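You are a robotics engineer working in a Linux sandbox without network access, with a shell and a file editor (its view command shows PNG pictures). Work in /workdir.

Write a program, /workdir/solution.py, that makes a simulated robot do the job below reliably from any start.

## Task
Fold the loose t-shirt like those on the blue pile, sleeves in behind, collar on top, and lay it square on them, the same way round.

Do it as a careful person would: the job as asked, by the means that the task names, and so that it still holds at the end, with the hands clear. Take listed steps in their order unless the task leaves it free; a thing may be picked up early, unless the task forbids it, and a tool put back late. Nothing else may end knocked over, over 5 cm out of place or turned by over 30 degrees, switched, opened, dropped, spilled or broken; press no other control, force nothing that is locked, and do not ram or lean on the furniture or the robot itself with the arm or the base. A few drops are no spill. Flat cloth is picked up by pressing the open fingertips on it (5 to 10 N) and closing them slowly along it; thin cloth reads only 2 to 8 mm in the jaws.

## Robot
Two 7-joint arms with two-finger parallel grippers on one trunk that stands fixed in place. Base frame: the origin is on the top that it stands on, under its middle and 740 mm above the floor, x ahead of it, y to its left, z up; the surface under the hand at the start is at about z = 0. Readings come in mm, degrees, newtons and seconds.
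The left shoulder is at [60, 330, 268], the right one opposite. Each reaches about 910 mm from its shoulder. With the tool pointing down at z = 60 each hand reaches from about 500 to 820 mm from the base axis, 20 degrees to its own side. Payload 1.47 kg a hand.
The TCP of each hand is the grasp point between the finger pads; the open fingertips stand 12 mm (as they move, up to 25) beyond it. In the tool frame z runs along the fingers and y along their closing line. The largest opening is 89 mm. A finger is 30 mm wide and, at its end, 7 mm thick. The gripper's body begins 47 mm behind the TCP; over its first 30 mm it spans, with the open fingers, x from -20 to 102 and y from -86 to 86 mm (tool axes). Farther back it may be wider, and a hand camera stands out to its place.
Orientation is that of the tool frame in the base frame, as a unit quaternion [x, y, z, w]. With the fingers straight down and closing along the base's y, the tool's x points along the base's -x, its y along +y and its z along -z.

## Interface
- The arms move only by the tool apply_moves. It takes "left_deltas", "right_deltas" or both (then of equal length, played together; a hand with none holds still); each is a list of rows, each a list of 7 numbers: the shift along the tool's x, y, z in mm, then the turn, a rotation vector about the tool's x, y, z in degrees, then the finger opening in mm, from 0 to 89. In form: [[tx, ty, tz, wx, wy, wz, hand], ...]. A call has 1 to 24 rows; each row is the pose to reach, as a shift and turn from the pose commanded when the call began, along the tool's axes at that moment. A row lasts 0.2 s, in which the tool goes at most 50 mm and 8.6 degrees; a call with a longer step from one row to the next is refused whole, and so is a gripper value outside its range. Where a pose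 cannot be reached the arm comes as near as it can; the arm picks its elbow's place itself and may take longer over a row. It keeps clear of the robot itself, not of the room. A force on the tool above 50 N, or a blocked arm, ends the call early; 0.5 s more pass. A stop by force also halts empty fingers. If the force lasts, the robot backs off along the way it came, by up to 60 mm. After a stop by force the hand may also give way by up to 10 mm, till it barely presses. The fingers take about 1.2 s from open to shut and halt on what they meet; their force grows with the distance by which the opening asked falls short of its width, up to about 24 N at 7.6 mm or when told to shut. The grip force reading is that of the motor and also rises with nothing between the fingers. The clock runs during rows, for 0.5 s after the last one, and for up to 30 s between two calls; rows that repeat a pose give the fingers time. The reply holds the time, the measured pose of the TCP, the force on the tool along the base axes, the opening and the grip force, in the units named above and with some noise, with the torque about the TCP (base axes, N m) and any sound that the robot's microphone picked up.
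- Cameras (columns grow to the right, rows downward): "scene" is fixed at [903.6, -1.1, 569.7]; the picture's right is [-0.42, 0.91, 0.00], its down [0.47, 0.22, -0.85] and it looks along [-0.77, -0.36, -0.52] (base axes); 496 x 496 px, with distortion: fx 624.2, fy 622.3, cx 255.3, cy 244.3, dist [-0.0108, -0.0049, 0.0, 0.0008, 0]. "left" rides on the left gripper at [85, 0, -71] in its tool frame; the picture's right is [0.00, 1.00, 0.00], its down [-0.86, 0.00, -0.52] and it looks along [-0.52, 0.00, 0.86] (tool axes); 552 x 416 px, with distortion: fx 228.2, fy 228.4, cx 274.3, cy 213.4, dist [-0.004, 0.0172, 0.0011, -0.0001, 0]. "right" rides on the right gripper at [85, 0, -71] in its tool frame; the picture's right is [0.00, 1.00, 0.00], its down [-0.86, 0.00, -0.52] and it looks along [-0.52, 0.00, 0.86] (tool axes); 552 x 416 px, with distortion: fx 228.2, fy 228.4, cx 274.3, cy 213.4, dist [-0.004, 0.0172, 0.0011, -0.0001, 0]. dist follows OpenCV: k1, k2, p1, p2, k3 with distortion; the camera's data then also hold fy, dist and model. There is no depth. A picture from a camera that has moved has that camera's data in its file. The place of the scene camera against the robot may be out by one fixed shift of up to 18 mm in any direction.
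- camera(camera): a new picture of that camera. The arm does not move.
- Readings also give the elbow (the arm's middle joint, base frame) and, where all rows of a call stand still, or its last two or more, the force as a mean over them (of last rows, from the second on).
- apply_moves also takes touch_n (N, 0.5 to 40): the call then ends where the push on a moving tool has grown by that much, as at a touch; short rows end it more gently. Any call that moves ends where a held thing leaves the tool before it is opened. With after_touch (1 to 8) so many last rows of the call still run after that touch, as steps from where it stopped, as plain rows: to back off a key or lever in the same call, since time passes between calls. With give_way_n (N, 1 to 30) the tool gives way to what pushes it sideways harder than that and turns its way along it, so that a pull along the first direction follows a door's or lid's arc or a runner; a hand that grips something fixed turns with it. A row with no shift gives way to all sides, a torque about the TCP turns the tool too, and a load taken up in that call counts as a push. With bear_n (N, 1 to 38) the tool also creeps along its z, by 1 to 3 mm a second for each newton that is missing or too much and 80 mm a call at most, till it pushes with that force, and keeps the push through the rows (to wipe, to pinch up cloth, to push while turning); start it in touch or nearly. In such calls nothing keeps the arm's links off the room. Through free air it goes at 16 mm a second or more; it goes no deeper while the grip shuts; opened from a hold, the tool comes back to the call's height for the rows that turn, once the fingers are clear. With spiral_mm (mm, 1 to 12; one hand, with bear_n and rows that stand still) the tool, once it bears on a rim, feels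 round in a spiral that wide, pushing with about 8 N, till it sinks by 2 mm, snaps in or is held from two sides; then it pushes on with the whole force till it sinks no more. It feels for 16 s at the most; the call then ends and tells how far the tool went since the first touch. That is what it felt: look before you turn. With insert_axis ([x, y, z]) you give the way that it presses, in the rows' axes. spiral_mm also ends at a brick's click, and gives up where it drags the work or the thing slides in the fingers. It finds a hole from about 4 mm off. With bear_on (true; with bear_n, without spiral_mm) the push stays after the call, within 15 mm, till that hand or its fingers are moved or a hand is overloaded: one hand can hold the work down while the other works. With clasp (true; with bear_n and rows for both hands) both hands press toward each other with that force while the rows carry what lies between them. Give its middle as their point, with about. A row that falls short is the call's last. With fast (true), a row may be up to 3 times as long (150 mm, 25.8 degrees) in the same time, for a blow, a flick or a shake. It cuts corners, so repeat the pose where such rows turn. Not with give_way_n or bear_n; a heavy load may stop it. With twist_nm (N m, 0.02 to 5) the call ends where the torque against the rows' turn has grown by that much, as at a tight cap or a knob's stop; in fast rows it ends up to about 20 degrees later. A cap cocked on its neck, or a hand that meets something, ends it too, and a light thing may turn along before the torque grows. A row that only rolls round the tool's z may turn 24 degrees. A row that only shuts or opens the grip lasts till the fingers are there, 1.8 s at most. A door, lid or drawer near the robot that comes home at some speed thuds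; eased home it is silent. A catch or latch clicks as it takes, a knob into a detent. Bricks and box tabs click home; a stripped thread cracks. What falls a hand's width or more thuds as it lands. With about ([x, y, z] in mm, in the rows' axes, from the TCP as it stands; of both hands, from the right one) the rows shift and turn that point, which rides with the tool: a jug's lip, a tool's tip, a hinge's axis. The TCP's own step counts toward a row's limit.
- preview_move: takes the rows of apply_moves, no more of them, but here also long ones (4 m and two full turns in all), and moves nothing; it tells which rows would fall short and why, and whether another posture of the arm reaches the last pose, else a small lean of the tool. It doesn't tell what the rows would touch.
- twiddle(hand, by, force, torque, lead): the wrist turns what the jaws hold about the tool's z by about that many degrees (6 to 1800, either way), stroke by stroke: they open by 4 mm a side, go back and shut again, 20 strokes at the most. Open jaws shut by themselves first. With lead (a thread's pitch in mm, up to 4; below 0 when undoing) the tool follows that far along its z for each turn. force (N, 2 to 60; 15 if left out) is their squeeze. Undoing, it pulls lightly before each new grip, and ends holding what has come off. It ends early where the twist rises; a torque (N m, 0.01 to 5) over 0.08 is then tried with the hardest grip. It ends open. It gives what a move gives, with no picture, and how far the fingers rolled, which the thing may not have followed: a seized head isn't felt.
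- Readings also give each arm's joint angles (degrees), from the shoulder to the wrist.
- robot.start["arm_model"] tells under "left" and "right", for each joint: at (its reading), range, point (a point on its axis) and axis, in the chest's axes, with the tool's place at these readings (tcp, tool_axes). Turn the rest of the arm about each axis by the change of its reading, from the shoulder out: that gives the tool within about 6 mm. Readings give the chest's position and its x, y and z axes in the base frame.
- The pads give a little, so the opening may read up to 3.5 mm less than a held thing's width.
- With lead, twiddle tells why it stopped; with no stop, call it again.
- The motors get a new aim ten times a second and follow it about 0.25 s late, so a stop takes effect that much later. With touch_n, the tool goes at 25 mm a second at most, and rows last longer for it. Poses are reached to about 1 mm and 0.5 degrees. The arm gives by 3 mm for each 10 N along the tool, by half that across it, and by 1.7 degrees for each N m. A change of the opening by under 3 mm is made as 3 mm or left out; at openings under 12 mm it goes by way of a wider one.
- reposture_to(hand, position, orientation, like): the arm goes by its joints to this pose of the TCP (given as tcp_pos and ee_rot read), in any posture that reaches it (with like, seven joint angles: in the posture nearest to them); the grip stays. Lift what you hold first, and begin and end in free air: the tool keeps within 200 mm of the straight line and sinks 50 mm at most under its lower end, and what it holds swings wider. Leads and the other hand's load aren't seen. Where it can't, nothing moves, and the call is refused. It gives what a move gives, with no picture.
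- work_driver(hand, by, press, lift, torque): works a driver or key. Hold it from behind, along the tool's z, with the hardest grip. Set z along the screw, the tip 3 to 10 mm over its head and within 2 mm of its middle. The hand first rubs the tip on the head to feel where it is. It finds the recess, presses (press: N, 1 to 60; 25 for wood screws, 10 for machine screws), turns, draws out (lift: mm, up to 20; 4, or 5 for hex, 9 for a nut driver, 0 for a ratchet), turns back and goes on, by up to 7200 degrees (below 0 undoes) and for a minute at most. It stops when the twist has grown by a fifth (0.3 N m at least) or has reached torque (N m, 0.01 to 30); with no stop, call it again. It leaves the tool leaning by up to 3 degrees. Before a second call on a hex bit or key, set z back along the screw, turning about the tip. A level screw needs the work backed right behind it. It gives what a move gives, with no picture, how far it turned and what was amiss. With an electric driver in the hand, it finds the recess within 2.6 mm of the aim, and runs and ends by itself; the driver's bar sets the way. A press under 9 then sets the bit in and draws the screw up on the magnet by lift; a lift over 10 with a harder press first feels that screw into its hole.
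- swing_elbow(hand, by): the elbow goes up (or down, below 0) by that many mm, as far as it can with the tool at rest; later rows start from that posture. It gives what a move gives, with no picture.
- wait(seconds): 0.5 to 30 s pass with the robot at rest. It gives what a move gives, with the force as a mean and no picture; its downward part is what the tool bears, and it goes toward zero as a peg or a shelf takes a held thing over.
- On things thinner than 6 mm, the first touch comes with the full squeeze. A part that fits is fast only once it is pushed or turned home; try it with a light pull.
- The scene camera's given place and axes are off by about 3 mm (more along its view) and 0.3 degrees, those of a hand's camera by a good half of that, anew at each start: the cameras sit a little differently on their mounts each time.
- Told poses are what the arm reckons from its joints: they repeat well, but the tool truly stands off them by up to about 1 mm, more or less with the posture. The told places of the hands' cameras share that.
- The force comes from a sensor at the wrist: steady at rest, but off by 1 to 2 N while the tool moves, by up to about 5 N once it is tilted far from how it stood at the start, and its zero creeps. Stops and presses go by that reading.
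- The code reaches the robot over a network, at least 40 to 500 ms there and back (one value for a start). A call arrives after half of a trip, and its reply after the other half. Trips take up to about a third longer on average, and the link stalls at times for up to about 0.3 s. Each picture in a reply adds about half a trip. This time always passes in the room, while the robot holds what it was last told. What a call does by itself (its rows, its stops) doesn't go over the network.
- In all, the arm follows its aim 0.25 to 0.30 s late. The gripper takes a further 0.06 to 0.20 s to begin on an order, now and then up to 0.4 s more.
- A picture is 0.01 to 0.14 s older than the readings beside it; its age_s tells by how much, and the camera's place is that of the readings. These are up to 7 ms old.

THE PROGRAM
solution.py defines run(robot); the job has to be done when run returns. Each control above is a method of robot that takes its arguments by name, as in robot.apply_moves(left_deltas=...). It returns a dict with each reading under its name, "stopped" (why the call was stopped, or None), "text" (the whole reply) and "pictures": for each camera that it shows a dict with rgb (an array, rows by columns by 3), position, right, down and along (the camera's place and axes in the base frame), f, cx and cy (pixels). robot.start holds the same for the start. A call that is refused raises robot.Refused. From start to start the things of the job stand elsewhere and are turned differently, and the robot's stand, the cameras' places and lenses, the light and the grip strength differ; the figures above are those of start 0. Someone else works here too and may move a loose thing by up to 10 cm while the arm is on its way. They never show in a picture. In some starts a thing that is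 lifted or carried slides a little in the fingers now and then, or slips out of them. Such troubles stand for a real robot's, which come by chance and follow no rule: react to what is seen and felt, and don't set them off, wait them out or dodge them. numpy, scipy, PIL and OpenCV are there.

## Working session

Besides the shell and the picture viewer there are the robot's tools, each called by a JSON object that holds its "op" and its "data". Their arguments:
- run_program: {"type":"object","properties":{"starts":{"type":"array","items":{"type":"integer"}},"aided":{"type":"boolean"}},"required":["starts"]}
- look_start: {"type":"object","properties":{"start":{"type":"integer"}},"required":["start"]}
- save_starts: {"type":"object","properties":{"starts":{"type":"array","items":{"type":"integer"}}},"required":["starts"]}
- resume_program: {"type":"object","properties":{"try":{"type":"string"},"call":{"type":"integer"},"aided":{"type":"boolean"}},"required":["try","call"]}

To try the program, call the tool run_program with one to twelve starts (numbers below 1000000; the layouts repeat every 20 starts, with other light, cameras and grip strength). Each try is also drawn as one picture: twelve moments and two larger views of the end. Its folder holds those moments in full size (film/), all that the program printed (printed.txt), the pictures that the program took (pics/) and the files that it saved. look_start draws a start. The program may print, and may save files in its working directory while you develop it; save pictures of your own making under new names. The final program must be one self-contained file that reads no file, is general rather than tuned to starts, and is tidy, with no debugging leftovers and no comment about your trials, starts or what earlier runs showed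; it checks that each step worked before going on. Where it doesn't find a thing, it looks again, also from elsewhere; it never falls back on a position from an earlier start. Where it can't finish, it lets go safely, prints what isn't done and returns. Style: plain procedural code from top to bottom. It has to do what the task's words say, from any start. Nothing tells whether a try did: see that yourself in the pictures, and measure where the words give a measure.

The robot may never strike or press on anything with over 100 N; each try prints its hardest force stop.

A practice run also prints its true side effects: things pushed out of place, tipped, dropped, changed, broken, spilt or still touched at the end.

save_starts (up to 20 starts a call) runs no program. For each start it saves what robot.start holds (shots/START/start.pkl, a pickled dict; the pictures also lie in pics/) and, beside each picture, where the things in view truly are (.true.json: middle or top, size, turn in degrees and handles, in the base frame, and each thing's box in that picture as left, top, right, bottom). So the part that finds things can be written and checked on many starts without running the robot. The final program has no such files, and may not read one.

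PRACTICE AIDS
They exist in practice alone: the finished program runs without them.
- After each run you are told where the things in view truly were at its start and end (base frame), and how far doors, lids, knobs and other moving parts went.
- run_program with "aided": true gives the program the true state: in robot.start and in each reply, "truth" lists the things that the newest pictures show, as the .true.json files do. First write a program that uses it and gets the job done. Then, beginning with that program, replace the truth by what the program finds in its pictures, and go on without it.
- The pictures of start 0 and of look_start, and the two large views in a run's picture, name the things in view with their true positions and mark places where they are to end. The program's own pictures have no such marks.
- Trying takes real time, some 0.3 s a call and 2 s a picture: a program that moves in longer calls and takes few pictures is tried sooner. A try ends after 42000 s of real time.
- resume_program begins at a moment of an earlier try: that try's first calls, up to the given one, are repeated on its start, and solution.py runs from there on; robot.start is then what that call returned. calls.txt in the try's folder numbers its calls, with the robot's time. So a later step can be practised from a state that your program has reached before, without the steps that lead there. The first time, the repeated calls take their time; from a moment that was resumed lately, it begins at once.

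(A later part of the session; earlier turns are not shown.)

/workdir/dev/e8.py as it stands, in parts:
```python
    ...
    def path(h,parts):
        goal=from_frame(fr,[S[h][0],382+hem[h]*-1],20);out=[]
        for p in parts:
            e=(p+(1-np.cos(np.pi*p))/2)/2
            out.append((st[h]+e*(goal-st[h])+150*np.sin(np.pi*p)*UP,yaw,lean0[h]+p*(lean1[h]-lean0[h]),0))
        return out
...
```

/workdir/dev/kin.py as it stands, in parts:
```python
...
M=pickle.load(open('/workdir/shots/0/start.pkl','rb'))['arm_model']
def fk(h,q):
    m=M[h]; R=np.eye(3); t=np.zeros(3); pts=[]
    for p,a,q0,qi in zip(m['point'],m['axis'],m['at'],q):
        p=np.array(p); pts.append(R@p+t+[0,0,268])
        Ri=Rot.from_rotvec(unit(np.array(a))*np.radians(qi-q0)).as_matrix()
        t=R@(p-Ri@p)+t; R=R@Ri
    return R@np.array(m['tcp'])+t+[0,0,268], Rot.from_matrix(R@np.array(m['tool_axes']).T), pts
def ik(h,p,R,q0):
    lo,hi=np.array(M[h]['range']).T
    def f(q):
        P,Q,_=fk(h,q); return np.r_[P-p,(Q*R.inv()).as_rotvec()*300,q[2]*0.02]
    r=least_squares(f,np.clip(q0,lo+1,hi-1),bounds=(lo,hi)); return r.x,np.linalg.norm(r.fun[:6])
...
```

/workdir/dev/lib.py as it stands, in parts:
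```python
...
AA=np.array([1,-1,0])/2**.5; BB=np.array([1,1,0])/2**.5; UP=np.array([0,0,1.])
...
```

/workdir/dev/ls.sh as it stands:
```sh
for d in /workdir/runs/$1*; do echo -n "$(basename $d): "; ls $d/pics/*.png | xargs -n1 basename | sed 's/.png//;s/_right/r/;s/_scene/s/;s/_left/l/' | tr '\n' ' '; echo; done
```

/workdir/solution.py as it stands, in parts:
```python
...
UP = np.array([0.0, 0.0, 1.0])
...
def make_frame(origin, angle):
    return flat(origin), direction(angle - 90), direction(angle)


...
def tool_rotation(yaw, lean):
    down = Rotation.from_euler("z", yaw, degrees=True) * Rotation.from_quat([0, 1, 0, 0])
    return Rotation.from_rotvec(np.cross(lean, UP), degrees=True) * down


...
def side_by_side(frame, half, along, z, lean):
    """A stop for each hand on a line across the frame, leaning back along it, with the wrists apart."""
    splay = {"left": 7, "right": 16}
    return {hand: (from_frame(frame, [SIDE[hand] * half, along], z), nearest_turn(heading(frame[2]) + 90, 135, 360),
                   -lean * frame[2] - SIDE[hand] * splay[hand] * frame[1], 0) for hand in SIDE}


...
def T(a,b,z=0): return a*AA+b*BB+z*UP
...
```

{"op": "run_program", "data": {"starts": [24,22,38,27], "aided": true}}

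```text
start 24: the program ran to its end; ended at 181 s after 74 calls; force stops 0; side effects: none; picture: runs/018_start24/film.png
truly, at the start (base frame, mm): blue t-shirt middle [484.0, -372.0, 2.0], its own corners (two of the hem, then the upper outer ends) [[477.0, -657.0, 2.0], [211.0, -456.0, 2.0], [352.0, -128.0, 3.0], [754.0, -432.0, 3.0]], the middle of its top edge [606.0, -210.0, 2.0], 100% lying open; folded blue t-shirt middle [204.0, -79.0, 31.0], turned 145.0 degrees; folded blue t-shirt middle [195.0, -89.0, 10.0], turned 143.0 degrees
truly, at the end (base frame, mm): blue t-shirt middle [507.0, -201.0, 11.0], its own corners (two of the hem, then the upper outer ends) [[615.0, -164.0, 6.0], [555.0, -103.0, 5.0], [559.0, -209.0, 10.0], [508.0, -142.0, 6.0]], the middle of its top edge [585.0, -122.0, 2.0], 29% lying open; folded blue t-shirt middle [204.0, -79.0, 31.0], turned 145.0 degrees; folded blue t-shirt middle [195.0, -89.0, 10.0], turned 143.0 degrees
24, 20] eb=-174  
 58 pinch         t=135.2 r (563,-77,4.8) Fz=2.9 w=32.0 gf=0.1 q=[-39, -4, 16, 162, 3, 22, 20] eb=-173 stopped in row 4 (right hand): the force on the tool changed by as muc 
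 59 pinch         t=142.3 r (564,-64,4.6) Fz=6.1 w=7.6 gf=5.9 q=[-38, -3, 17, 160, 2, 23, 23] eb=-172  
 60 pinch_corners t=146.1 r (563,-63,12.1) Fz=1.5 w=7.3 gf=4.8 q=[-40, 14, 13, 135, 7, 58, 14] eb=-170  
 60 pinch_corners t=146.1 l (399,1,130.1) Fz=0.1 w=39.9 gf=0.0 q=[52, 43, 28, 71, -20, 70, 35] eb=223  
 61 pinch         t=148.4 l (416,-84,50.4) Fz=-0.5 w=32.0 gf=0.0 q=[54, 73, 61, 47, -57, 82, 47] eb=187  
  edge offset -2.0 bare 0
 63 pinch         t=150.2 l (417,-81,11.5) Fz=-0.3 w=32.0 gf=0.1 q=[53, 76, 59, 49, -58, 78, 48] eb=192  
 64 pinch         t=151.9 l (418,-81,5.3) Fz=0.8 w=32.0 gf=0.1 q=[54, 76, 58, 47, -58, 78, 48] eb=187 stopped in row 4 (left hand): the force on the tool changed by as much 
 65 pinch         t=154.6 l (418,-69,4.4) Fz=6.7 w=5.0 gf=16.9 q=[50, 75, 58, 52, -58, 76, 48] eb=205  
 66 turn_hem_over t=160.2 l (427,289,15.1) Fz=1.0 w=3.6 gf=27.4 q=[-21, 74, 71, 100, -57, 46, 17] eb=517  
 66 turn_hem_over t=160.2 r (573,278,18.9) Fz=2.4 w=7.3 gf=4.2 q=[4, 56, 19, 65, -19, 88, 69] eb=25  
 67 let_go        t=163.9 r (574,318,78.4) Fz=-0.1 w=30.0 gf=0.1 q=[-10, 37, 28, 91, -11, 60, 65] eb=-50  
 67 let_go        t=163.9 l (427,329,74.5) Fz=-0.6 w=29.7 gf=0.1 q=[-15, 54, 69, 103, -64, 52, 31] eb=468  
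 68 take_posture  t=166.7 l (63,488,320.2) Fz=-0.9 w=29.7 gf=0.1 q=[10, -29, -4, 124, -2, 84, -38] eb=225  
 69 look_down     t=170.5 r (493,224,395.3) Fz=-0.3 w=88.8 gf=0.0 q=[-29, -13, 37, 99, 15, 82, -38] eb=-167  
## o=(506,-101) hd=46.2 fit=1.4 v=210..426 top=34.0 215:-41/85 265:-99/91 315:-98/96 365:-94/99 415:-84/77
SAVED fold_in_half call 71 t 170.5
## packet (499.0,219.4) hd=41.9 193x215 fill=0.96 top=None edge=45.0,329.7 true pile (200.1,88.4) hd=55.0
 72 press         t=177.3 r (583,215,6.9) Fz=14.2 w=45.2 gf=3.0 q=[-22, 28, 30, 119, -23, 38, 72] eb=-95  
 73 press         t=178.6 r (579,142,33.4) Fz=0.4 w=43.9 gf=0.1 q=[-31, 15, 34, 132, -14, 36, 61] eb=-134 stopped in row 4 (right hand): the held thing left the tool; the comma 
Stopped: a move was stopped: stopped in row 4 (right hand): the held thing left the tool; the commanded pose is now the measured one. Not done: pressing it, laying it on the pile, the last check.
 74 rise          t=180.7 r (578,142,130.2) Fz=0.3 w=32.0 gf=0.1 q=[-33, 2, 36, 128, -1, 51, 52] eb=-150

start 22: the program ran to its end; ended at 330 s after 158 calls; force stops 0; side effects: none; picture: runs/018_start22/film.png
truly, at the start (base frame, mm): blue t-shirt middle [501.0, -374.0, 2.0], its own corners (two of the hem, then the upper outer ends) [[481.0, -659.0, 2.0], [225.0, -447.0, 2.0], [379.0, -125.0, 3.0], [768.0, -447.0, 3.0]], the middle of its top edge [630.0, -218.0, 2.0], 100% lying open; folded blue t-shirt middle [199.0, -75.0, 31.0], turned 157.0 degrees; folded blue t-shirt middle [188.0, -82.0, 10.0], turned 154.0 degrees
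truly, at the end (base frame, mm): blue t-shirt middle [208.0, -72.0, 55.0], its own corners (two of the hem, then the upper outer ends) [[224.0, -164.0, 49.0], [122.0, -134.0, 51.0], [220.0, -122.0, 46.0], [155.0, -101.0, 58.0]], the middle of its top edge [159.0, -181.0, 43.0], 28% lying open
0.0 q=[53, 51, 14, 72, -25, 63, 30] eb=228  
142 pinch         t=290.4 l (439,131,5.4) Fz=1.6 w=40.4 gf=0.2 q=[53, 52, 14, 73, -26, 62, 30] eb=227 stopped in row 5 (left hand): the force on the tool changed by as much 
143 pinch         t=293.1 l (441,148,9.1) Fz=7.5 w=8.0 gf=20.6 q=[51, 51, 14, 75, -26, 60, 30] eb=236  
144 lift_packet   t=296.7 r (569,184,273.0) Fz=-0.7 w=7.2 gf=25.8 q=[-137, -19, 130, 87, 20, 97, 37] eb=-65  
144 lift_packet   t=296.7 l (440,185,269.1) Fz=-0.1 w=7.6 gf=18.8 q=[34, 28, 25, 73, -8, 74, 13] eb=289  
145 check_pile    t=300.4 r (165,327,274.0) Fz=-0.2 w=7.2 gf=25.4 q=[-106, -21, 149, 80, 23, 92, 65] eb=-49  
145 check_pile    t=300.4 l (47,279,273.9) Fz=-0.1 w=7.2 gf=19.3 q=[25, -60, 10, 150, 13, 81, 7] eb=191  
## packet (191.4,98.8) hd=67.2 175x220 fill=0.93 top=33.0 edge=45.1,334.7 true pile (193.7,87.7) hd=67.0
147 lay_on_pile   t=304.0 r (298,14,264.9) Fz=-0.5 w=7.2 gf=24.6 q=[-93, 0, 139, 117, -6, 120, 68] eb=-140  
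147 lay_on_pile   t=304.0 l (180,-35,263.3) Fz=0.6 w=7.2 gf=18.1 q=[51, -28, 27, 149, 90, 31, -13] eb=262  
148 lay_on_pile   t=309.9 r (225,184,53.8) Fz=1.6 w=7.2 gf=24.8 q=[-106, -53, 150, 81, 16, 110, 60] eb=51  
148 lay_on_pile   t=309.9 l (109,132,52.3) Fz=2.0 w=7.2 gf=18.0 q=[34, -10, 11, 171, 106, 50, -75] eb=266  
149 let_go        t=314.0 r (223,235,113.2) Fz=-0.2 w=30.4 gf=0.1 q=[-110, -52, 148, 68, 17, 118, 60] eb=56  
149 let_go        t=314.0 l (81,174,113.7) Fz=0.7 w=30.0 gf=0.1 q=[113, -77, -66, 165, 121, -33, -105] eb=554  
150 take_posture  t=319.0 l (63,488,319.8) Fz=0.6 w=30.0 gf=0.1 q=[11, -29, -4, 124, -2, 84, -38] eb=226  
SAVED lay_on_pile call 150 t 319.0
151 look_at_pile  t=321.3 r (171,221,290.2) Fz=0.1 w=88.8 gf=0.0 q=[-72, -8, 136, 95, -9, 97, 109] eb=-123  
153 look_at_pile  t=322.9 r (170,100,290.0) Fz=0.0 w=88.8 gf=0.0 q=[-67, 18, 148, 117, -18, 100, 129] eb=-183  
## packet (202.7,89.3) hd=67.5 179x224 fill=0.91 top=64.0 edge=45.1,334.7 true pile (193.7,87.7) hd=67.0
Done: the shirt lies folded on the pile, at most 15 mm over its edges.
SAVED inspect_pile call 154 t 322.9
155 finale        t=326.5 r (354,166,72.6) Fz=0.5 w=88.8 gf=0.1 q=[-44, 41, 66, 120, -7, 72, 53] eb=-141  
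## TRUE  top 74.0 c [(7, 6, 55)] corners [(93, -99, 40), (86, 103, 58), (-80, 91, 57), (-84, -105, 47)] own [(58, -72, 49), (-48, -84, 51), (38, -35, 46), (-30, -41, 58)] neck [(5, -113, 43)]
157 finale        t=329.8 r (600,101,301.6) Fz=-0.2 w=88.8 gf=0.1 q=[-98, 31, 114, 108, -28, 86, 43] eb=-268

start 38: the program ran to its end; ended at 228 s after 88 calls; force stops 0; side effects: none; picture: runs/018_start38/film.png
truly, at the start (base frame, mm): blue t-shirt middle [478.0, -394.0, 2.0], its own corners (two of the hem, then the upper outer ends) [[441.0, -677.0, 2.0], [198.0, -449.0, 2.0], [373.0, -138.0, 3.0], [741.0, -483.0, 3.0]], the middle of its top edge [617.0, -246.0, 2.0], 100% lying open; folded blue t-shirt middle [203.0, -83.0, 31.0], turned 156.0 degrees; folded blue t-shirt middle [192.0, -90.0, 10.0], turned 153.0 degrees
truly, at the end (base frame, mm): blue t-shirt middle [504.0, -203.0, 10.0], its own corners (two of the hem, then the upper outer ends) [[621.0, -161.0, 15.0], [562.0, -95.0, 4.0], [552.0, -226.0, 10.0], [494.0, -147.0, 5.0]], the middle of its top edge [580.0, -127.0, 2.0], 28% lying open; folded blue t-shirt middle [203.0, -83.0, 31.0], turned 156.0 degrees; folded blue t-shirt middle [192.0, -90.0, 10.0], turned 153.0 degrees
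26, -6, 3, 162, 0, 24, 22] eb=-182  
 72 pinch         t=175.0 r (563,-80,4.4) Fz=1.8 w=32.4 gf=0.3 q=[-26, -4, 2, 162, 1, 22, 21] eb=-179 stopped in row 4 (right hand): the force on the tool changed by as muc 
 73 pinch         t=182.1 r (562,-66,4.2) Fz=5.9 w=7.2 gf=4.6 q=[-25, -3, 4, 161, 0, 22, 24] eb=-176  
 74 pinch_corners t=186.3 r (562,-66,11.2) Fz=1.1 w=4.3 gf=22.6 q=[-28, 14, 0, 135, 10, 58, 11] eb=-156  
 74 pinch_corners t=186.3 l (398,-5,129.3) Fz=0.1 w=40.0 gf=0.0 q=[52, 44, 30, 71, -21, 70, 35] eb=223  
 75 pinch         t=189.1 l (418,-88,51.9) Fz=0.2 w=32.0 gf=0.0 q=[58, 70, 49, 44, -46, 79, 44] eb=173  
  edge offset -3.5 bare 0
 77 pinch         t=191.3 l (416,-83,10.6) Fz=0.0 w=32.0 gf=0.0 q=[56, 72, 48, 48, -47, 75, 45] eb=180  
 78 pinch         t=192.9 l (417,-84,5.5) Fz=1.8 w=32.4 gf=0.9 q=[56, 72, 47, 48, -47, 74, 45] eb=180 stopped in row 4 (left hand): the force on the tool changed by as much 
 79 pinch         t=200.1 l (418,-71,5.2) Fz=7.0 w=7.9 gf=7.4 q=[54, 71, 47, 52, -47, 72, 45] eb=193  
 80 turn_hem_over t=206.1 l (430,288,15.0) Fz=2.1 w=7.2 gf=4.9 q=[-16, 64, 62, 101, -40, 38, 8] eb=492  
 80 turn_hem_over t=206.1 r (574,275,19.2) Fz=1.3 w=4.3 gf=22.9 q=[9, 54, 10, 67, -12, 86, 66] eb=30  
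 81 let_go        t=210.7 r (575,315,79.2) Fz=-0.4 w=29.5 gf=0.0 q=[-2, 35, 18, 90, -4, 60, 61] eb=-37  
 81 let_go        t=210.7 l (429,327,72.8) Fz=-0.1 w=29.9 gf=0.0 q=[-6, 42, 54, 104, -48, 42, 24] eb=421  
 82 take_posture  t=213.2 l (63,488,320.0) Fz=0.2 w=29.9 gf=0.0 q=[10, -29, -4, 125, -2, 84, -38] eb=224  
 83 look_down     t=216.9 r (493,221,394.9) Fz=0.0 w=88.9 gf=0.1 q=[-12, -12, 22, 100, 11, 81, -36] eb=-180  
## o=(497,-105) hd=44.7 fit=1.1 v=218..432 top=38.0 265:-96/90 315:-95/92 365:-93/105 415:-89/101
SAVED fold_in_half call 85 t 216.9
## packet (499.2,221.9) hd=40.1 192x218 fill=0.93 top=None edge=44.8,335.5 true pile (202.2,84.9) hd=66.0
 86 press         t=224.2 r (581,211,6.5) Fz=13.3 w=45.4 gf=3.0 q=[-10, 26, 18, 120, -13, 36, 66] eb=-79  
 87 press         t=225.7 r (575,140,34.3) Fz=0.1 w=43.6 gf=0.0 q=[-16, 13, 19, 133, -7, 35, 58] eb=-122 stopped in row 4 (right hand): the held thing left the tool; the comma 
Stopped: a move was stopped: stopped in row 4 (right hand): the held thing left the tool; the commanded pose is now the measured one. Not done: pressing it, laying it on the pile, the last check.
 88 rise          t=227.7 r (574,140,130.4) Fz=0.1 w=31.7 gf=0.1 q=[-17, 1, 20, 129, 0, 50, 53] eb=-150

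start 27: the program ran to its end; ended at 220 s after 104 calls; force stops 0; side effects: none; picture: runs/018_start27/film.png
truly, at the start (base frame, mm): blue t-shirt middle [501.0, -401.0, 2.0], its own corners (two of the hem, then the upper outer ends) [[466.0, -684.0, 2.0], [221.0, -459.0, 2.0], [393.0, -146.0, 3.0], [764.0, -488.0, 3.0]], the middle of its top edge [638.0, -252.0, 2.0], 100% lying open; folded blue t-shirt middle [169.0, -75.0, 31.0], turned 143.0 degrees; folded blue t-shirt middle [159.0, -84.0, 10.0], turned 140.0 degrees
truly, at the end (base frame, mm): blue t-shirt middle [170.0, -77.0, 55.0], its own corners (two of the hem, then the upper outer ends) [[166.0, -179.0, 55.0], [79.0, -118.0, 47.0], [160.0, -127.0, 50.0], [108.0, -87.0, 59.0]], the middle of its top edge [93.0, -166.0, 35.0], 28% lying open
29,129,18.9) Fz=-0.1 w=40.0 gf=0.1 q=[53, 47, 13, 80, -25, 58, 23] eb=230  
 88 pinch         t=189.3 l (431,129,5.5) Fz=1.1 w=40.0 gf=0.1 q=[53, 49, 13, 79, -26, 57, 24] eb=227 stopped in row 5 (left hand): the force on the tool changed by as much 
 89 pinch         t=191.7 l (435,146,7.6) Fz=6.5 w=7.6 gf=27.7 q=[52, 48, 13, 80, -26, 56, 22] eb=236  
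 90 lift_packet   t=195.1 r (567,162,273.1) Fz=-0.9 w=7.6 gf=22.3 q=[-37, 11, 41, 94, 4, 90, 57] eb=-144  
 90 lift_packet   t=195.1 l (439,182,269.2) Fz=-0.8 w=7.6 gf=26.4 q=[35, 29, 25, 71, -8, 76, 4] eb=288  
 91 check_pile    t=198.4 r (203,305,273.6) Fz=-0.4 w=7.2 gf=22.5 q=[-7, 18, 62, 94, 0, 82, 91] eb=-84  
 91 check_pile    t=198.4 l (75,285,272.6) Fz=-0.6 w=7.2 gf=26.1 q=[24, -52, 10, 147, 14, 78, -9] eb=196  
## packet (171.1,72.1) hd=53.2 177x221 fill=0.93 top=33.0 edge=45.2,329.1 true pile (172.5,66.5) hd=53.0
 93 lay_on_pile   t=201.8 r (254,-34,264.2) Fz=0.0 w=7.2 gf=21.5 q=[-17, -17, 56, 127, 9, 121, 66] eb=-180  
 93 lay_on_pile   t=201.8 l (127,-52,261.8) Fz=-0.3 w=7.2 gf=26.1 q=[50, -33, 26, 152, 86, 45, -18] eb=265  
 94 lay_on_pile   t=206.8 r (225,149,53.0) Fz=2.8 w=7.2 gf=21.3 q=[11, 53, 46, 95, -15, 103, 103] eb=41  
 94 lay_on_pile   t=206.8 l (100,131,53.3) Fz=0.2 w=7.2 gf=25.7 q=[32, -4, 6, 166, 86, 55, -74] eb=277  
 95 let_go        t=208.8 r (235,200,112.7) Fz=-0.1 w=30.0 gf=0.0 q=[12, 49, 47, 84, -13, 109, 101] eb=35  
 95 let_go        t=208.8 l (83,178,115.6) Fz=-0.1 w=30.4 gf=0.1 q=[25, -29, 3, 170, 62, 61, -52] eb=241  
 96 take_posture  t=210.8 l (64,488,320.1) Fz=-0.3 w=30.4 gf=0.1 q=[12, -28, -5, 124, -2, 84, -37] eb=230  
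SAVED lay_on_pile call 96 t 210.8
 97 look_at_pile  t=212.8 r (149,198,290.9) Fz=-0.6 w=88.8 gf=0.1 q=[14, 8, 61, 97, -18, 100, 122] eb=-112  
 99 look_at_pile  t=214.2 r (147,76,290.1) Fz=-0.5 w=88.8 gf=0.2 q=[17, -29, 50, 119, 6, 98, 105] eb=-271  
## packet (174.3,59.9) hd=50.0 178x219 fill=0.94 top=64.0 edge=45.2,329.1 true pile (172.5,66.5) hd=53.0
Done: the shirt lies folded on the pile, at most 9 mm over its edges.
SAVED inspect_pile call 100 t 214.2
101 finale        t=217.3 r (343,102,71.5) Fz=0.5 w=88.8 gf=0.2 q=[3, 6, 6, 138, 30, 70, 26] eb=-124  
## TRUE  top 73.0 c [(2, -1, 55)] corners [(85, -109, 37), (95, 84, 61), (-84, 95, 53), (-93, -110, 46)] own [(60, -85, 55), (-46, -89, 47), (24, -47, 50), (-41, -46, 59)] neck [(-6, -118, 35)]
103 finale        t=220.3 r (601,100,299.5) Fz=-0.8 w=88.8 gf=0.0 q=[-3, -8, 0, 110, 0, 78, 34] eb=-185
```

```bash
cd /workdir; for r in 018_start24 018_start22 018_start38 018_start27; do echo == $r; grep -E '^##|poor|Looking|REFUSED|stretched|short|left the tool' runs/$r/printed.txt | cut -c1-200; head -3 runs/$r/printed.txt | cut -c1-150; done; sh dev/ls.sh 018
```

```text
== 018_start24
## o=(637,-150) hd=53.0 fit=0.0 v=-1..446 top=8.0 15:-164/162 65:-164/163 115:-164/163 165:-164/163 215:-164/164 265:-215/216 315:-246/247 365:-218/216 415:-118/119
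## packet (201.8,89.7) hd=56.1 176x219 fill=0.93 top=31.0 edge=45.0,329.7 true pile (200.1,88.4) hd=55.0
## o=(639,-149) hd=52.9 fit=0.7 v=-4..444 top=24.0 15:-164/93 65:-164/91 115:-164/89 165:-165/88 215:-165/87 265:-215/84 315:-246/86 365:-217/90 415:-119/82
## o=(639,-149) hd=53.0 fit=0.6 v=-4..441 top=39.0 15:-110/92 65:-140/91 115:-105/89 165:-94/88 215:-94/88 265:-93/86 315:-93/87 365:-91/89 415:-91/83
## o=(649,-153) hd=55.0 fit=0.6 v=-5..442 top=40.0 15:-97/92 65:-95/90 115:-98/89 165:-98/88 215:-97/88 265:-96/86 315:-95/86 365:-92/89 415:-89/84
## o=(648,-151) hd=54.8 fit=1.3 v=-1..440 top=27.0 15:-104/92 65:-102/91 115:-101/90 165:-97/90 215:-97/89 265:-97/87 315:-98/88 365:-97/90 415:-90/81
## o=(493,-101) hd=44.1 fit=2.3 v=-1..426 top=27.0 15:-100/95 65:-101/91 115:-102/89 165:-100/87 215:-100/86 265:-98/87 315:-97/91 365:-92/98 415:-83/78
## o=(506,-101) hd=46.2 fit=1.4 v=210..426 top=34.0 215:-41/85 265:-99/91 315:-98/96 365:-94/99 415:-84/77
## packet (499.0,219.4) hd=41.9 193x215 fill=0.96 top=None edge=45.0,329.7 true pile (200.1,88.4) hd=55.0
 73 press         t=178.6 r (579,142,33.4) Fz=0.4 w=43.9 gf=0.1 q=[-31, 15, 34, 132, -14, 36, 61] eb=-134 stopped in row 4 (right hand): the held thing left the tool; the comma 
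Stopped: a move was stopped: stopped in row 4 (right hand): the held thing left the tool; the commanded pose is now the measured one. Not done: pressing it, laying it on the pile, the last check.
  1 take_posture  t=2.7 l (63,488,320.2) Fz=-0.4 w=88.8 gf=0.0 q=[12, -29, -5, 124, -2, 84, -38] eb=227  
  2 take_posture  t=7.4 r (594,127,380.1) Fz=-0.2 w=88.8 gf=0.1 q=[-8, -4, 8, 92, 0, 92, -45] eb=-166  
  3 look_down     t=8.7 r (620,150,394.8) Fz=-0.5 w=88.8 gf=0.1 q=[-10, -4, 4, 93, 10, 84, -51] eb=-170  
== 018_start22
## o=(641,-135) hd=50.5 fit=0.0 v=-1..446 top=8.0 15:-164/164 65:-164/164 115:-165/164 165:-165/164 215:-164/164 265:-215/216 315:-246/248 365:-219/218 415:-121/119
## packet (195.5,90.5) hd=67.7 176x219 fill=0.93 top=33.0 edge=45.1,334.7 true pile (193.7,87.7) hd=67.0
## o=(644,-133) hd=50.6 fit=0.6 v=-7..445 top=32.0 15:-164/96 65:-165/93 115:-165/90 165:-165/89 215:-164/88 265:-215/87 315:-247/89 365:-217/91 415:-121/89
## o=(643,-133) hd=50.4 fit=1.0 v=-7..443 top=35.0 15:-90/94 65:-150/92 115:-121/91 165:-89/90 215:-87/89 265:-90/88 315:-93/89 365:-95/90 415:-94/88
## o=(646,-136) hd=51.0 fit=0.7 v=-8..444 top=35.0 15:-101/94 65:-100/93 115:-100/91 165:-99/91 215:-98/90 265:-97/88 315:-96/89 365:-96/90 415:-93/87
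## o=(650,-129) hd=50.9 fit=0.9 v=-3..443 top=35.0 15:-105/95 65:-103/93 115:-101/92 165:-98/91 215:-98/91 265:-96/89 315:-96/91 365:-96/91 415:-95/88
## o=(498,-97) hd=44.8 fit=2.4 v=-4..427 top=35.0 15:-102/98 65:-103/93 115:-103/91 165:-102/88 215:-100/86 265:-98/88 315:-96/92 365:-93/95 415:-88/89
 61 pinch         t=126.2 l (416,-68,64.1) Fz=0.0 w=32.0 gf=0.0 q=[51, 69, 58, 51, -53, 81, 47] eb=202  left hand out of reach, approached as far as the arm can: row 3 (row 3: the arm would meet the o
 63 pinch         t=129.0 l (418,-75,45.0) Fz=0.1 w=32.0 gf=0.0 q=[49, 85, 90, 48, -87, 93, 51] eb=204  left hand out of reach, approached as far as the arm can: row 2 (row 2: the arm would meet the o
 64 pinch         t=130.2 l (418,-76,43.0) Fz=0.3 w=32.0 gf=0.0 q=[49, 86, 90, 48, -87, 93, 51] eb=204  left hand out of reach, approached as far as the arm can: row 2 (row 2: the arm would meet the o
Looking again: the left hand holds no cloth
## o=(502,-97) hd=45.5 fit=0.8 v=1..427 top=35.0 15:-101/82 65:-101/92 115:-102/89 165:-101/87 215:-99/86 265:-97/87 315:-94/92 365:-92/94 415:-88/88
 78 pinch         t=159.9 l (423,-72,56.1) Fz=0.1 w=32.0 gf=0.0 q=[52, 75, 68, 45, -64, 85, 49] eb=194  left hand out of reach, approached as far as the arm can: row 3 (row 3: the arm would meet the o
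 80 pinch         t=161.9 l (423,-72,56.3) Fz=0.2 w=32.0 gf=0.0 q=[52, 75, 68, 45, -64, 85, 49] eb=194  left hand out of reach, approached as far as the arm can: row 1 (row 1: the arm would meet the o
 81 pinch         t=163.0 l (423,-73,51.0) Fz=0.2 w=32.0 gf=0.0 q=[52, 76, 68, 45, -64, 85, 49] eb=194  left hand out of reach, approached as far as the arm can: row 2 (row 2: the arm would meet the o
Looking again: the left hand holds no cloth
## o=(504,-97) hd=45.7 fit=0.4 v=2..427 top=35.0 15:-98/90 65:-100/91 115:-102/88 165:-101/86 215:-100/86 265:-97/87 315:-95/92 365:-92/95 415:-87/87
## o=(495,-102) hd=44.6 fit=1.1 v=1..432 top=35.0 15:-99/90 65:-101/94 115:-103/91 165:-103/87 215:-102/86 265:-99/87 315:-95/92 365:-93/95 415:-88/92
102 pinch         t=202.4 l (416,-71,62.1) Fz=0.2 w=32.0 gf=0.2 q=[63, 60, 25, 52, -23, 72, 38] eb=170  left hand out of reach, approached as far as the arm can: row 3 (row 3: the arm would meet the o
## o=(496,-103) hd=44.7 fit=1.1 v=215..432 top=38.0 215:50/84 265:-101/91 315:-95/94 365:-94/97 415:-91/91
## packet (497.1,224.2) hd=41.3 191x218 fill=0.96 top=None edge=45.1,334.7 true pile (193.7,87.7) hd=67.0
## o=(504,-109) hd=45.3 fit=1.2 v=214..438 top=29.0 215:31/79 265:-99/90 315:-97/94 365:-94/100 415:-92/91
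## packet (501.9,219.0) hd=41.1 193x227 fill=0.93 top=None edge=45.1,334.7 true pile (193.7,87.7) hd=67.0
126 pinch         t=261.9 l (423,169,93.9) Fz=0.1 w=40.0 gf=0.0 q=[44, 38, 18, 84, -19, 62, 19] eb=264  left hand out of reach, approached as far as the arm can: row 2 (row 2: the arm would meet the o
Looking again: the left hand does not reach the edge
127 rise          t=263.4 l (423,169,93.7) Fz=0.3 w=32.0 gf=0.1 q=[44, 38, 18, 84, -19, 62, 19] eb=264  left hand out of reach, approached as far as the arm can: row 2 (row 2: the arm would meet the o
## o=(529,-105) hd=49.5 fit=0.7 v=215..440 top=31.0 215:37/75 265:-97/89 315:-97/95 365:-94/100 415:-93/89
## packet (502.8,218.7) hd=45.2 192x221 fill=0.95 top=None edge=45.1,334.7 true pile (193.7,87.7) hd=67.0
## packet (191.4,98.8) hd=67.2 175x220 fill=0.93 top=33.0 edge=45.1,334.7 true pile (193.7,87.7) hd=67.0
## packet (202.7,89.3) hd=67.5 179x224 fill=0.91 top=64.0 edge=45.1,334.7 true pile (193.7,87.7) hd=67.0
## TRUE  top 74.0 c [(7, 6, 55)] corners [(93, -99, 40), (86, 103, 58), (-80, 91, 57), (-84, -105, 47)] own [(58, -72, 49), (-48, -84, 51), (38, -35, 46), (-30, -41, 58)] neck [(5, -113, 43)]
  1 take_posture  t=2.7 l (63,488,319.6) Fz=-0.1 w=88.8 gf=0.0 q=[9, -29, -3, 125, -1, 84, -38] eb=223  
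  2 take_posture  t=7.3 r (594,127,379.5) Fz=-0.1 w=88.8 gf=0.1 q=[-13, -4, 12, 92, 1, 92, -46] eb=-165  
  3 look_down     t=8.6 r (620,150,395.9) Fz=-0.1 w=88.8 gf=0.1 q=[-15, -4, 10, 92, 9, 84, -51] eb=-168  
== 018_start38
## o=(623,-170) hd=46.5 fit=0.0 v=-1..447 top=8.0 15:-164/164 65:-164/164 115:-164/163 165:-164/164 215:-164/164 265:-215/215 315:-247/247 365:-219/220 415:-121/123
## packet (203.2,87.5) hd=66.3 175x218 fill=0.93 top=33.0 edge=44.8,335.5 true pile (202.2,84.9) hd=66.0
## o=(625,-170) hd=46.4 fit=0.9 v=-1..445 top=30.0 15:-163/116 65:-163/117 115:-164/90 165:-164/89 215:-165/88 265:-216/85 315:-246/88 365:-217/89 415:-119/89
## o=(618,-177) hd=44.6 fit=0.6 v=-1..444 top=24.0 15:-162/93 65:-163/90 115:-164/92 165:-165/91 215:-166/90 265:-216/89 315:-247/90 365:-219/91 415:-118/89
## o=(618,-177) hd=44.6 fit=0.7 v=-1..442 top=26.0 15:-90/90 65:-147/88 115:-112/91 165:-84/92 215:-85/91 265:-88/90 315:-91/90 365:-95/91 415:-97/90
## o=(622,-181) hd=45.6 fit=0.6 v=-8..444 top=24.0 15:-100/91 65:-99/89 115:-100/91 165:-98/91 215:-96/90 265:-95/90 315:-95/90 365:-94/91 415:-93/90
## o=(629,-174) hd=45.8 fit=1.1 v=-4..442 top=22.0 15:-101/90 65:-101/90 115:-100/92 165:-97/91 215:-96/90 265:-95/90 315:-96/92 365:-96/91 415:-96/91
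## o=(491,-104) hd=43.8 fit=2.1 v=-6..433 top=22.0 15:-98/94 65:-101/91 115:-101/92 165:-100/89 215:-99/88 265:-96/89 315:-95/94 365:-93/98 415:-89/85
## o=(497,-105) hd=44.7 fit=1.1 v=218..432 top=38.0 265:-96/90 315:-95/92 365:-93/105 415:-89/101
## packet (499.2,221.9) hd=40.1 192x218 fill=0.93 top=None edge=44.8,335.5 true pile (202.2,84.9) hd=66.0
 87 press         t=225.7 r (575,140,34.3) Fz=0.1 w=43.6 gf=0.0 q=[-16, 13, 19, 133, -7, 35, 58] eb=-122 stopped in row 4 (right hand): the held thing left the tool; the comma 
Stopped: a move was stopped: stopped in row 4 (right hand): the held thing left the tool; the commanded pose is now the measured one. Not done: pressing it, laying it on the pile, the last check.
  1 take_posture  t=2.7 l (63,489,319.9) Fz=-0.1 w=88.9 gf=0.1 q=[10, -28, -4, 124, -2, 84, -38] eb=226  
  2 take_posture  t=7.5 r (594,128,380.4) Fz=0.0 w=88.9 gf=0.1 q=[-3, -4, 3, 92, 0, 92, -45] eb=-166  
  3 look_down     t=8.8 r (620,150,395.0) Fz=-0.2 w=88.9 gf=0.0 q=[-5, -4, 0, 93, 9, 84, -50] eb=-171  
== 018_start27
## o=(650,-161) hd=47.5 fit=0.0 v=-1..447 top=8.0 15:-164/164 65:-165/164 115:-164/164 165:-164/164 215:-164/164 265:-215/216 315:-246/247 365:-219/220 415:-122/123
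## packet (172.6,66.8) hd=53.5 176x219 fill=0.93 top=33.0 edge=45.2,329.1 true pile (172.5,66.5) hd=53.0
## o=(652,-160) hd=47.5 fit=0.6 v=-11..446 top=24.0 15:-164/96 65:-164/95 115:-165/92 165:-164/90 215:-165/89 265:-215/88 315:-246/90 365:-219/91 415:-122/90
## o=(651,-160) hd=47.3 fit=1.2 v=-11..443 top=34.0 15:-98/95 65:-145/94 115:-107/92 165:-84/91 215:-85/90 265:-87/89 315:-89/90 365:-90/91 415:-89/90
## o=(656,-165) hd=48.6 fit=0.5 v=-11..443 top=33.0 15:-93/94 65:-94/95 115:-94/93 165:-95/91 215:-93/91 265:-92/89 315:-91/90 365:-90/91 415:-88/90
## o=(663,-158) hd=48.4 fit=1.0 v=-8..443 top=32.0 15:-95/97 65:-94/94 115:-93/94 165:-95/92 215:-95/91 265:-93/90 315:-92/92 365:-91/93 415:-90/91
## o=(494,-102) hd=44.0 fit=2.2 v=-5..429 top=32.0 15:-92/101 65:-93/95 115:-96/92 165:-97/90 215:-97/88 265:-95/90 315:-91/94 365:-87/99 415:-83/83
## o=(496,-103) hd=44.4 fit=0.7 v=208..429 top=39.0 215:-52/90 265:-95/92 315:-91/93 365:-88/101 415:-84/82
## packet (502.0,217.7) hd=40.1 187x224 fill=0.94 top=None edge=45.2,329.1 true pile (172.5,66.5) hd=53.0
## o=(485,-111) hd=41.6 fit=1.3 v=207..435 top=32.0 215:-79/87 265:-94/91 315:-92/93 365:-88/102 415:-86/85
## packet (506.4,211.5) hd=36.7 187x232 fill=0.92 top=None edge=45.2,329.1 true pile (172.5,66.5) hd=53.0
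## packet (171.1,72.1) hd=53.2 177x221 fill=0.93 top=33.0 edge=45.2,329.1 true pile (172.5,66.5) hd=53.0
## packet (174.3,59.9) hd=50.0 178x219 fill=0.94 top=64.0 edge=45.2,329.1 true pile (172.5,66.5) hd=53.0
## TRUE  top 73.0 c [(2, -1, 55)] corners [(85, -109, 37), (95, 84, 61), (-84, 95, 53), (-93, -110, 46)] own [(60, -85, 55), (-46, -89, 47), (24, -47, 50), (-41, -46, 59)] neck [(-6, -118, 35)]
  1 take_posture  t=2.6 l (63,488,319.8) Fz=-0.2 w=88.8 gf=0.0 q=[9, -28, -3, 124, -1, 84, -38] eb=223  
  2 take_posture  t=7.1 r (594,128,379.5) Fz=0.2 w=88.8 gf=0.1 q=[-9, -4, 8, 92, 0, 92, -46] eb=-165  
  3 look_down     t=8.1 r (620,150,395.5) Fz=-0.2 w=88.8 gf=0.0 q=[-10, -4, 5, 92, 10, 84, -51] eb=-169  
018_start22: 000l 000r 000s 005r 008r 010r 012r 015r 024r 025s 027r 037r 038s 040r 050r 051s 061r 062s 069r 070s 072r 080l 090r 091s 093r 100l 110r 111s 117r 119s 121r 128l 137r 138s 145r 146s 148r 159r 160s 162r 169l 175r 183r 185r 187r 189s 
018_start24: 000l 000r 000s 005r 008r 010r 012r 015r 024r 025s 027r 037r 038s 040r 050r 051s 060r 062s 069r 070s 072r 080l 090r 091s 
018_start27: 000l 000r 000s 005r 007r 010r 012r 015r 024r 025s 027r 036r 037s 039r 049r 050s 060r 061s 068r 069s 071r 078l 089r 090s 098r 099s 101r 108l 115r 122r 124r 126r 129s 
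018_start38: 000l 000r 000s 005r 007r 010r 012r 015r 017r 020r 029r 030s 032r 042r 043s 045r 055r 056s 058r 068r 069s 077r 078s 085r 086s 088r 095l 106r 107s 
```

```bash
cd /workdir; python3 dev/w.py 018_27:z060 z089 z098 p124 018_22:z061 z137 z145 p185 cols=4 s=0.8
```

```text
(no output)
```

View /workdir/dev/v.png

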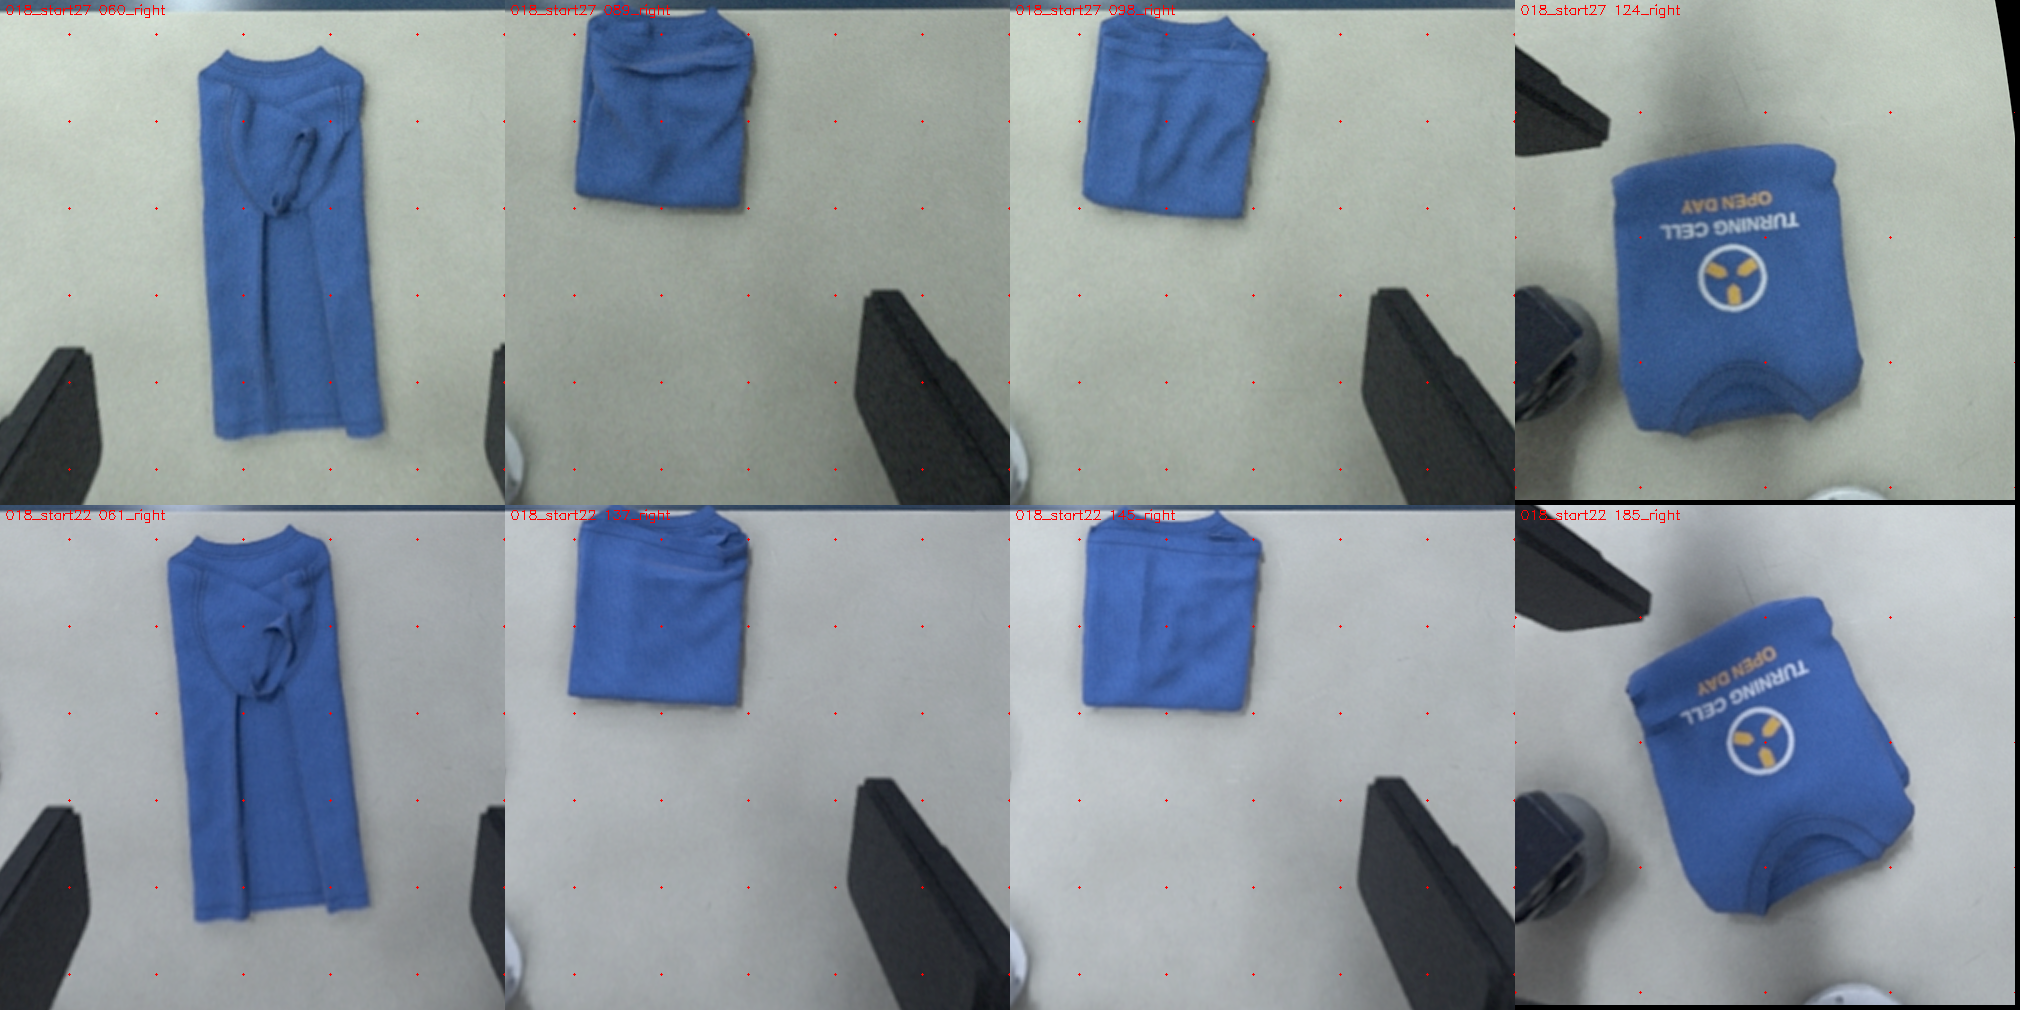

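```bash
cd /workdir; grep -E "^ ?(6[01]|77|78|10[12]|12[56]|139|140) " runs/018_start22/printed.txt | cut -c1-330; cat > dev/k2.py <<'E'
from kin import *
def show(h,q):
    P,R,pts=fk(h,q); return [np.round([p@AA,p@BB,p[2]]).astype(int).tolist() for p in pts[2:]+[P]]
for n,q in [('ok 015',[16,20,-43,133,24,63,-1]),('24',[-40,14,13,135,7,58,14]),('38',[-28,14,0,135,10,58,11])]:
    print(n,show('right',q))
for n,q in [('L ok',[65,67,25,48,-25,68,39]),('L above',[65,64,26,46,-24,73,38]),('L 24',[54,76,58,47,-58,78,48])]:
    print(n,show('left',q))
print(M['right']['range'])
E
cd dev; python3 k2.py; sed -n 1,30p lib.py
```

```text
 60 pinch_corners t=124.0 r (572,-63,11.7) Fz=1.9 w=6.4 gf=19.8 q=[-58, 18, 30, 132, 0, 59, 19] eb=-194  
 60 pinch_corners t=124.0 l (399,2,131.7) Fz=0.0 w=40.0 gf=0.0 q=[51, 44, 30, 71, -21, 71, 36] eb=226  
 61 pinch         t=126.2 l (416,-68,64.1) Fz=0.0 w=32.0 gf=0.0 q=[51, 69, 58, 51, -53, 81, 47] eb=202  left hand out of reach, approached as far as the arm can: row 3 (row 3: the arm would meet the other arm; short by 20.0 mm and 0.0
 77 pinch_corners t=156.9 r (572,-59,11.2) Fz=1.7 w=5.2 gf=17.6 q=[-71, 22, 45, 132, -8, 59, 25] eb=-221  
 77 pinch_corners t=156.9 l (405,5,131.9) Fz=0.1 w=40.0 gf=0.1 q=[51, 44, 29, 70, -21, 71, 35] eb=225  
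 78 pinch         t=159.9 l (423,-72,56.1) Fz=0.1 w=32.0 gf=0.0 q=[52, 75, 68, 45, -64, 85, 49] eb=194  left hand out of reach, approached as far as the arm can: row 3 (row 3: the arm would meet the other arm; short by 10.0 mm and 0.0
101 pinch_corners t=200.4 r (569,-60,11.5) Fz=0.3 w=4.4 gf=27.6 q=[-150, -28, 122, 131, 33, 67, -8] eb=-45  
101 pinch_corners t=200.4 l (400,1,131.3) Fz=0.1 w=40.0 gf=0.0 q=[52, 43, 29, 71, -20, 70, 35] eb=224  
102 pinch         t=202.4 l (416,-71,62.1) Fz=0.2 w=32.0 gf=0.2 q=[63, 60, 25, 52, -23, 72, 38] eb=170  left hand out of reach, approached as far as the arm can: row 3 (row 3: the arm would meet the other arm; short by 17.0 mm and 0.0
125 pinch_corners t=260.8 r (564,139,16.2) Fz=3.0 w=7.2 gf=25.2 q=[-145, -38, 133, 111, 46, 75, 13] eb=8  
125 pinch_corners t=260.8 l (417,212,128.8) Fz=0.5 w=40.0 gf=0.2 q=[35, 33, 20, 86, -12, 63, 10] eb=291  
126 pinch         t=261.9 l (423,169,93.9) Fz=0.1 w=40.0 gf=0.0 q=[44, 38, 18, 84, -19, 62, 19] eb=264  left hand out of reach, approached as far as the arm can: row 2 (row 2: the arm would meet the other arm; short by 17.0 mm and 2.0
139 pinch         t=287.1 l (439,128,59.4) Fz=0.1 w=40.0 gf=0.1 q=[53, 48, 15, 72, -24, 67, 30] eb=228  
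ok 015 [[324, -103, 543], [373, -89, 530], [626, -60, 288], [626, -60, 288], [646, -61, 167], [575, -60, 35]]
24 [[346, -185, 552], [395, -169, 540], [624, -82, 288], [624, -82, 288], [644, -63, 168], [573, -62, 36]]
38 [[344, -170, 552], [392, -155, 540], [624, -84, 286], [624, -84, 286], [646, -70, 165], [576, -69, 33]]
L ok [[63, 183, 383], [72, 156, 339], [359, -39, 282], [359, -39, 282], [419, -88, 186], [421, -89, 36]]
L above [[57, 186, 396], [68, 157, 354], [359, -39, 327], [359, -39, 327], [419, -88, 232], [420, -90, 82]]
L 24 [[90, 231, 339], [90, 186, 312], [367, -27, 281], [367, -27, 281], [418, -83, 183], [419, -82, 34]]
[[-175.0, 175.0], [-116.0, 118.0], [-175.0, 175.0], [-3.0, 181.0], [-175.0, 175.0], [-95.0, 178.0], [-175.0, 175.0]]
import numpy as np, cv2, time
from scipy.spatial.transform import Rotation as Rot, Slerp
S={}
def upd(r):
    S['r']=r
    return r
def pose(h):
    r=S['r']
    return np.array(r[h+'_tcp_pos'],float),Rot.from_quat(r[h+'_ee_rot'])
def down(yaw,tilt=0,tdir=0):
    """tool down; yaw: heading of camera view (tool -x); tilt: fingers lean toward heading tdir"""
    R=Rot.from_euler('z',yaw,degrees=True)*Rot.from_quat([0,1,0,0])
    ax=np.array([np.sin(np.radians(tdir)),-np.cos(np.radians(tdir)),0])
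    return Rot.from_rotvec(ax*np.radians(tilt))*R
def rows(h,path):
    p0,R0=pose(h)
    return [list(map(float,np.r_[R0.inv().apply(p-p0),(R0.inv()*R).as_rotvec(degrees=True),g])) for p,R,g in path]
def line(a,b,g,step=45,ang=8,n=None):
    (p0,R0),(p1,R1)=a,b
    d=(R0.inv()*R1)
    if n is None: n=int(max(1,np.ceil(np.linalg.norm(p1-p0)/step),np.ceil(np.degrees(d.magnitude())/ang)))
    return [(p0+(p1-p0)*k/n,R0*Rot.from_rotvec(d.as_rotvec()*k/n),g) for k in range(1,n+1)]
def show(tag,h):
    r=S['r']
    print(f"{tag:12s} t={r['t']:.1f} {h} p={r[h+'_tcp_pos']} F={r[h+'_contact_force']} w={r[h+'_gripper_width']} gf={r[h+'_grip_force']} q={r[h+'_joint angles']} stop={r['stopped']} pics={list(r.get('pictures',{}))}",flush=True)
def play(robot,paths,tag='',**kw):
    n=max(len(p) for p in paths.values())
    paths={h:p+[p[-1]]*(n-len(p)) for h,p in paths.items()}
    for i in range(0,n,24):
        upd(robot.apply_moves(**{h+'_deltas':rows(h,p[i:i+24]) for h,p in paths.items()},**kw))
```

```bash
cd /workdir; for r in runs/018*; do grep -E " r \(" $r/printed.txt | sed -E 's/.*eb=(-?[0-9]+).*/\1/' | sort -n | head -1; done; cat > dev/k3.py <<'E'
import sys;sys.path.insert(0,'/workdir')
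from kin import fk,ik,M
from solution import *
def q_for(h,stop,q0):
    R=tool_rotation(stop[1],stop[2]);return ik(h,stop[0]-R.apply([0,0,25]),R,q0)
for a,b,hd in [(172,66,53),(194,88,67),(190,156,52),(197,102,23),(219,35,40),(140,100,67),(120,66,53),(190,200,60),(290,150,40)]:
    fr=make_frame(T(a,b),hd);out=[]
    for lean,back,up,l2 in [(55,0,0,55),(55,70,10,49),(55,40,35,40),(45,0,0,45),(45,40,35,32)]:
        st=side_by_side(fr,68,74,54,lean)
        o=[]
        for h,q0 in (('left',[32,-4,6,160,86,55,-74]),('right',[48,46,-4,86,6,106,76])):
            tip,yaw,ln,_=st[h];f=tool_rotation(yaw,ln).apply([0,0,1])
            q,e=q_for(h,(tip-back*f+up*UP,yaw,ln+(lean-l2)*fr[2]),q0);o.append(f"{q[3]:.0f}/{q[5]:.0f}"+(f"!{e:.0f}" if e>2 else ''))
        out.append(' '.join(o))
    print(a,b,hd,' | '.join(out))
E
cd dev; python3 k3.py
```

```text
-268
-265
-285
-268
172 66 53 166/55 95/101 | 170/60 83/107 | 172/48 101/95 | 168/42 106/90 | 172/42 110/86
194 88 67 172/48 83/107 | 181/51 66/115 | 179/35 88/100 | 171/33 95/95 | 178/31 99/91
190 156 52 157/62 61/116 | 156/68 23/133 | 161/59 71/106 | 161/52 79/101 | 163/53 85/95
197 102 23 131/73 104/95 | 127/78 94/101 | 135/69 110/89 | 137/64 114/85 | 140/62 119/81
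219 35 40 147/59 109/95 | 148/62 99/101 | 151/52 114/90 | 150/49 119/85 | 153/46 122/83
140 100 67 181/17!6 75/110 | 181/158!16 56/119 | 181/132!19 82/102 | 181/-6 89/97 | 181/127!7 94/92
120 66 53 176/55 94/101 | 179/67 82/107 | 181/66 101/94 | 179/42 106/89 | 181/57 110/85
190 200 60 160/62 23/133!16 | 159/68 23/129!48 | 164/59 24/128 | 164/52 51/114 | 166/54 61/105
290 150 40 128/69 66/114 | 126/72 39/127 | 132/63 75/105 | 132/59 82/100 | 135/56 88/95
```

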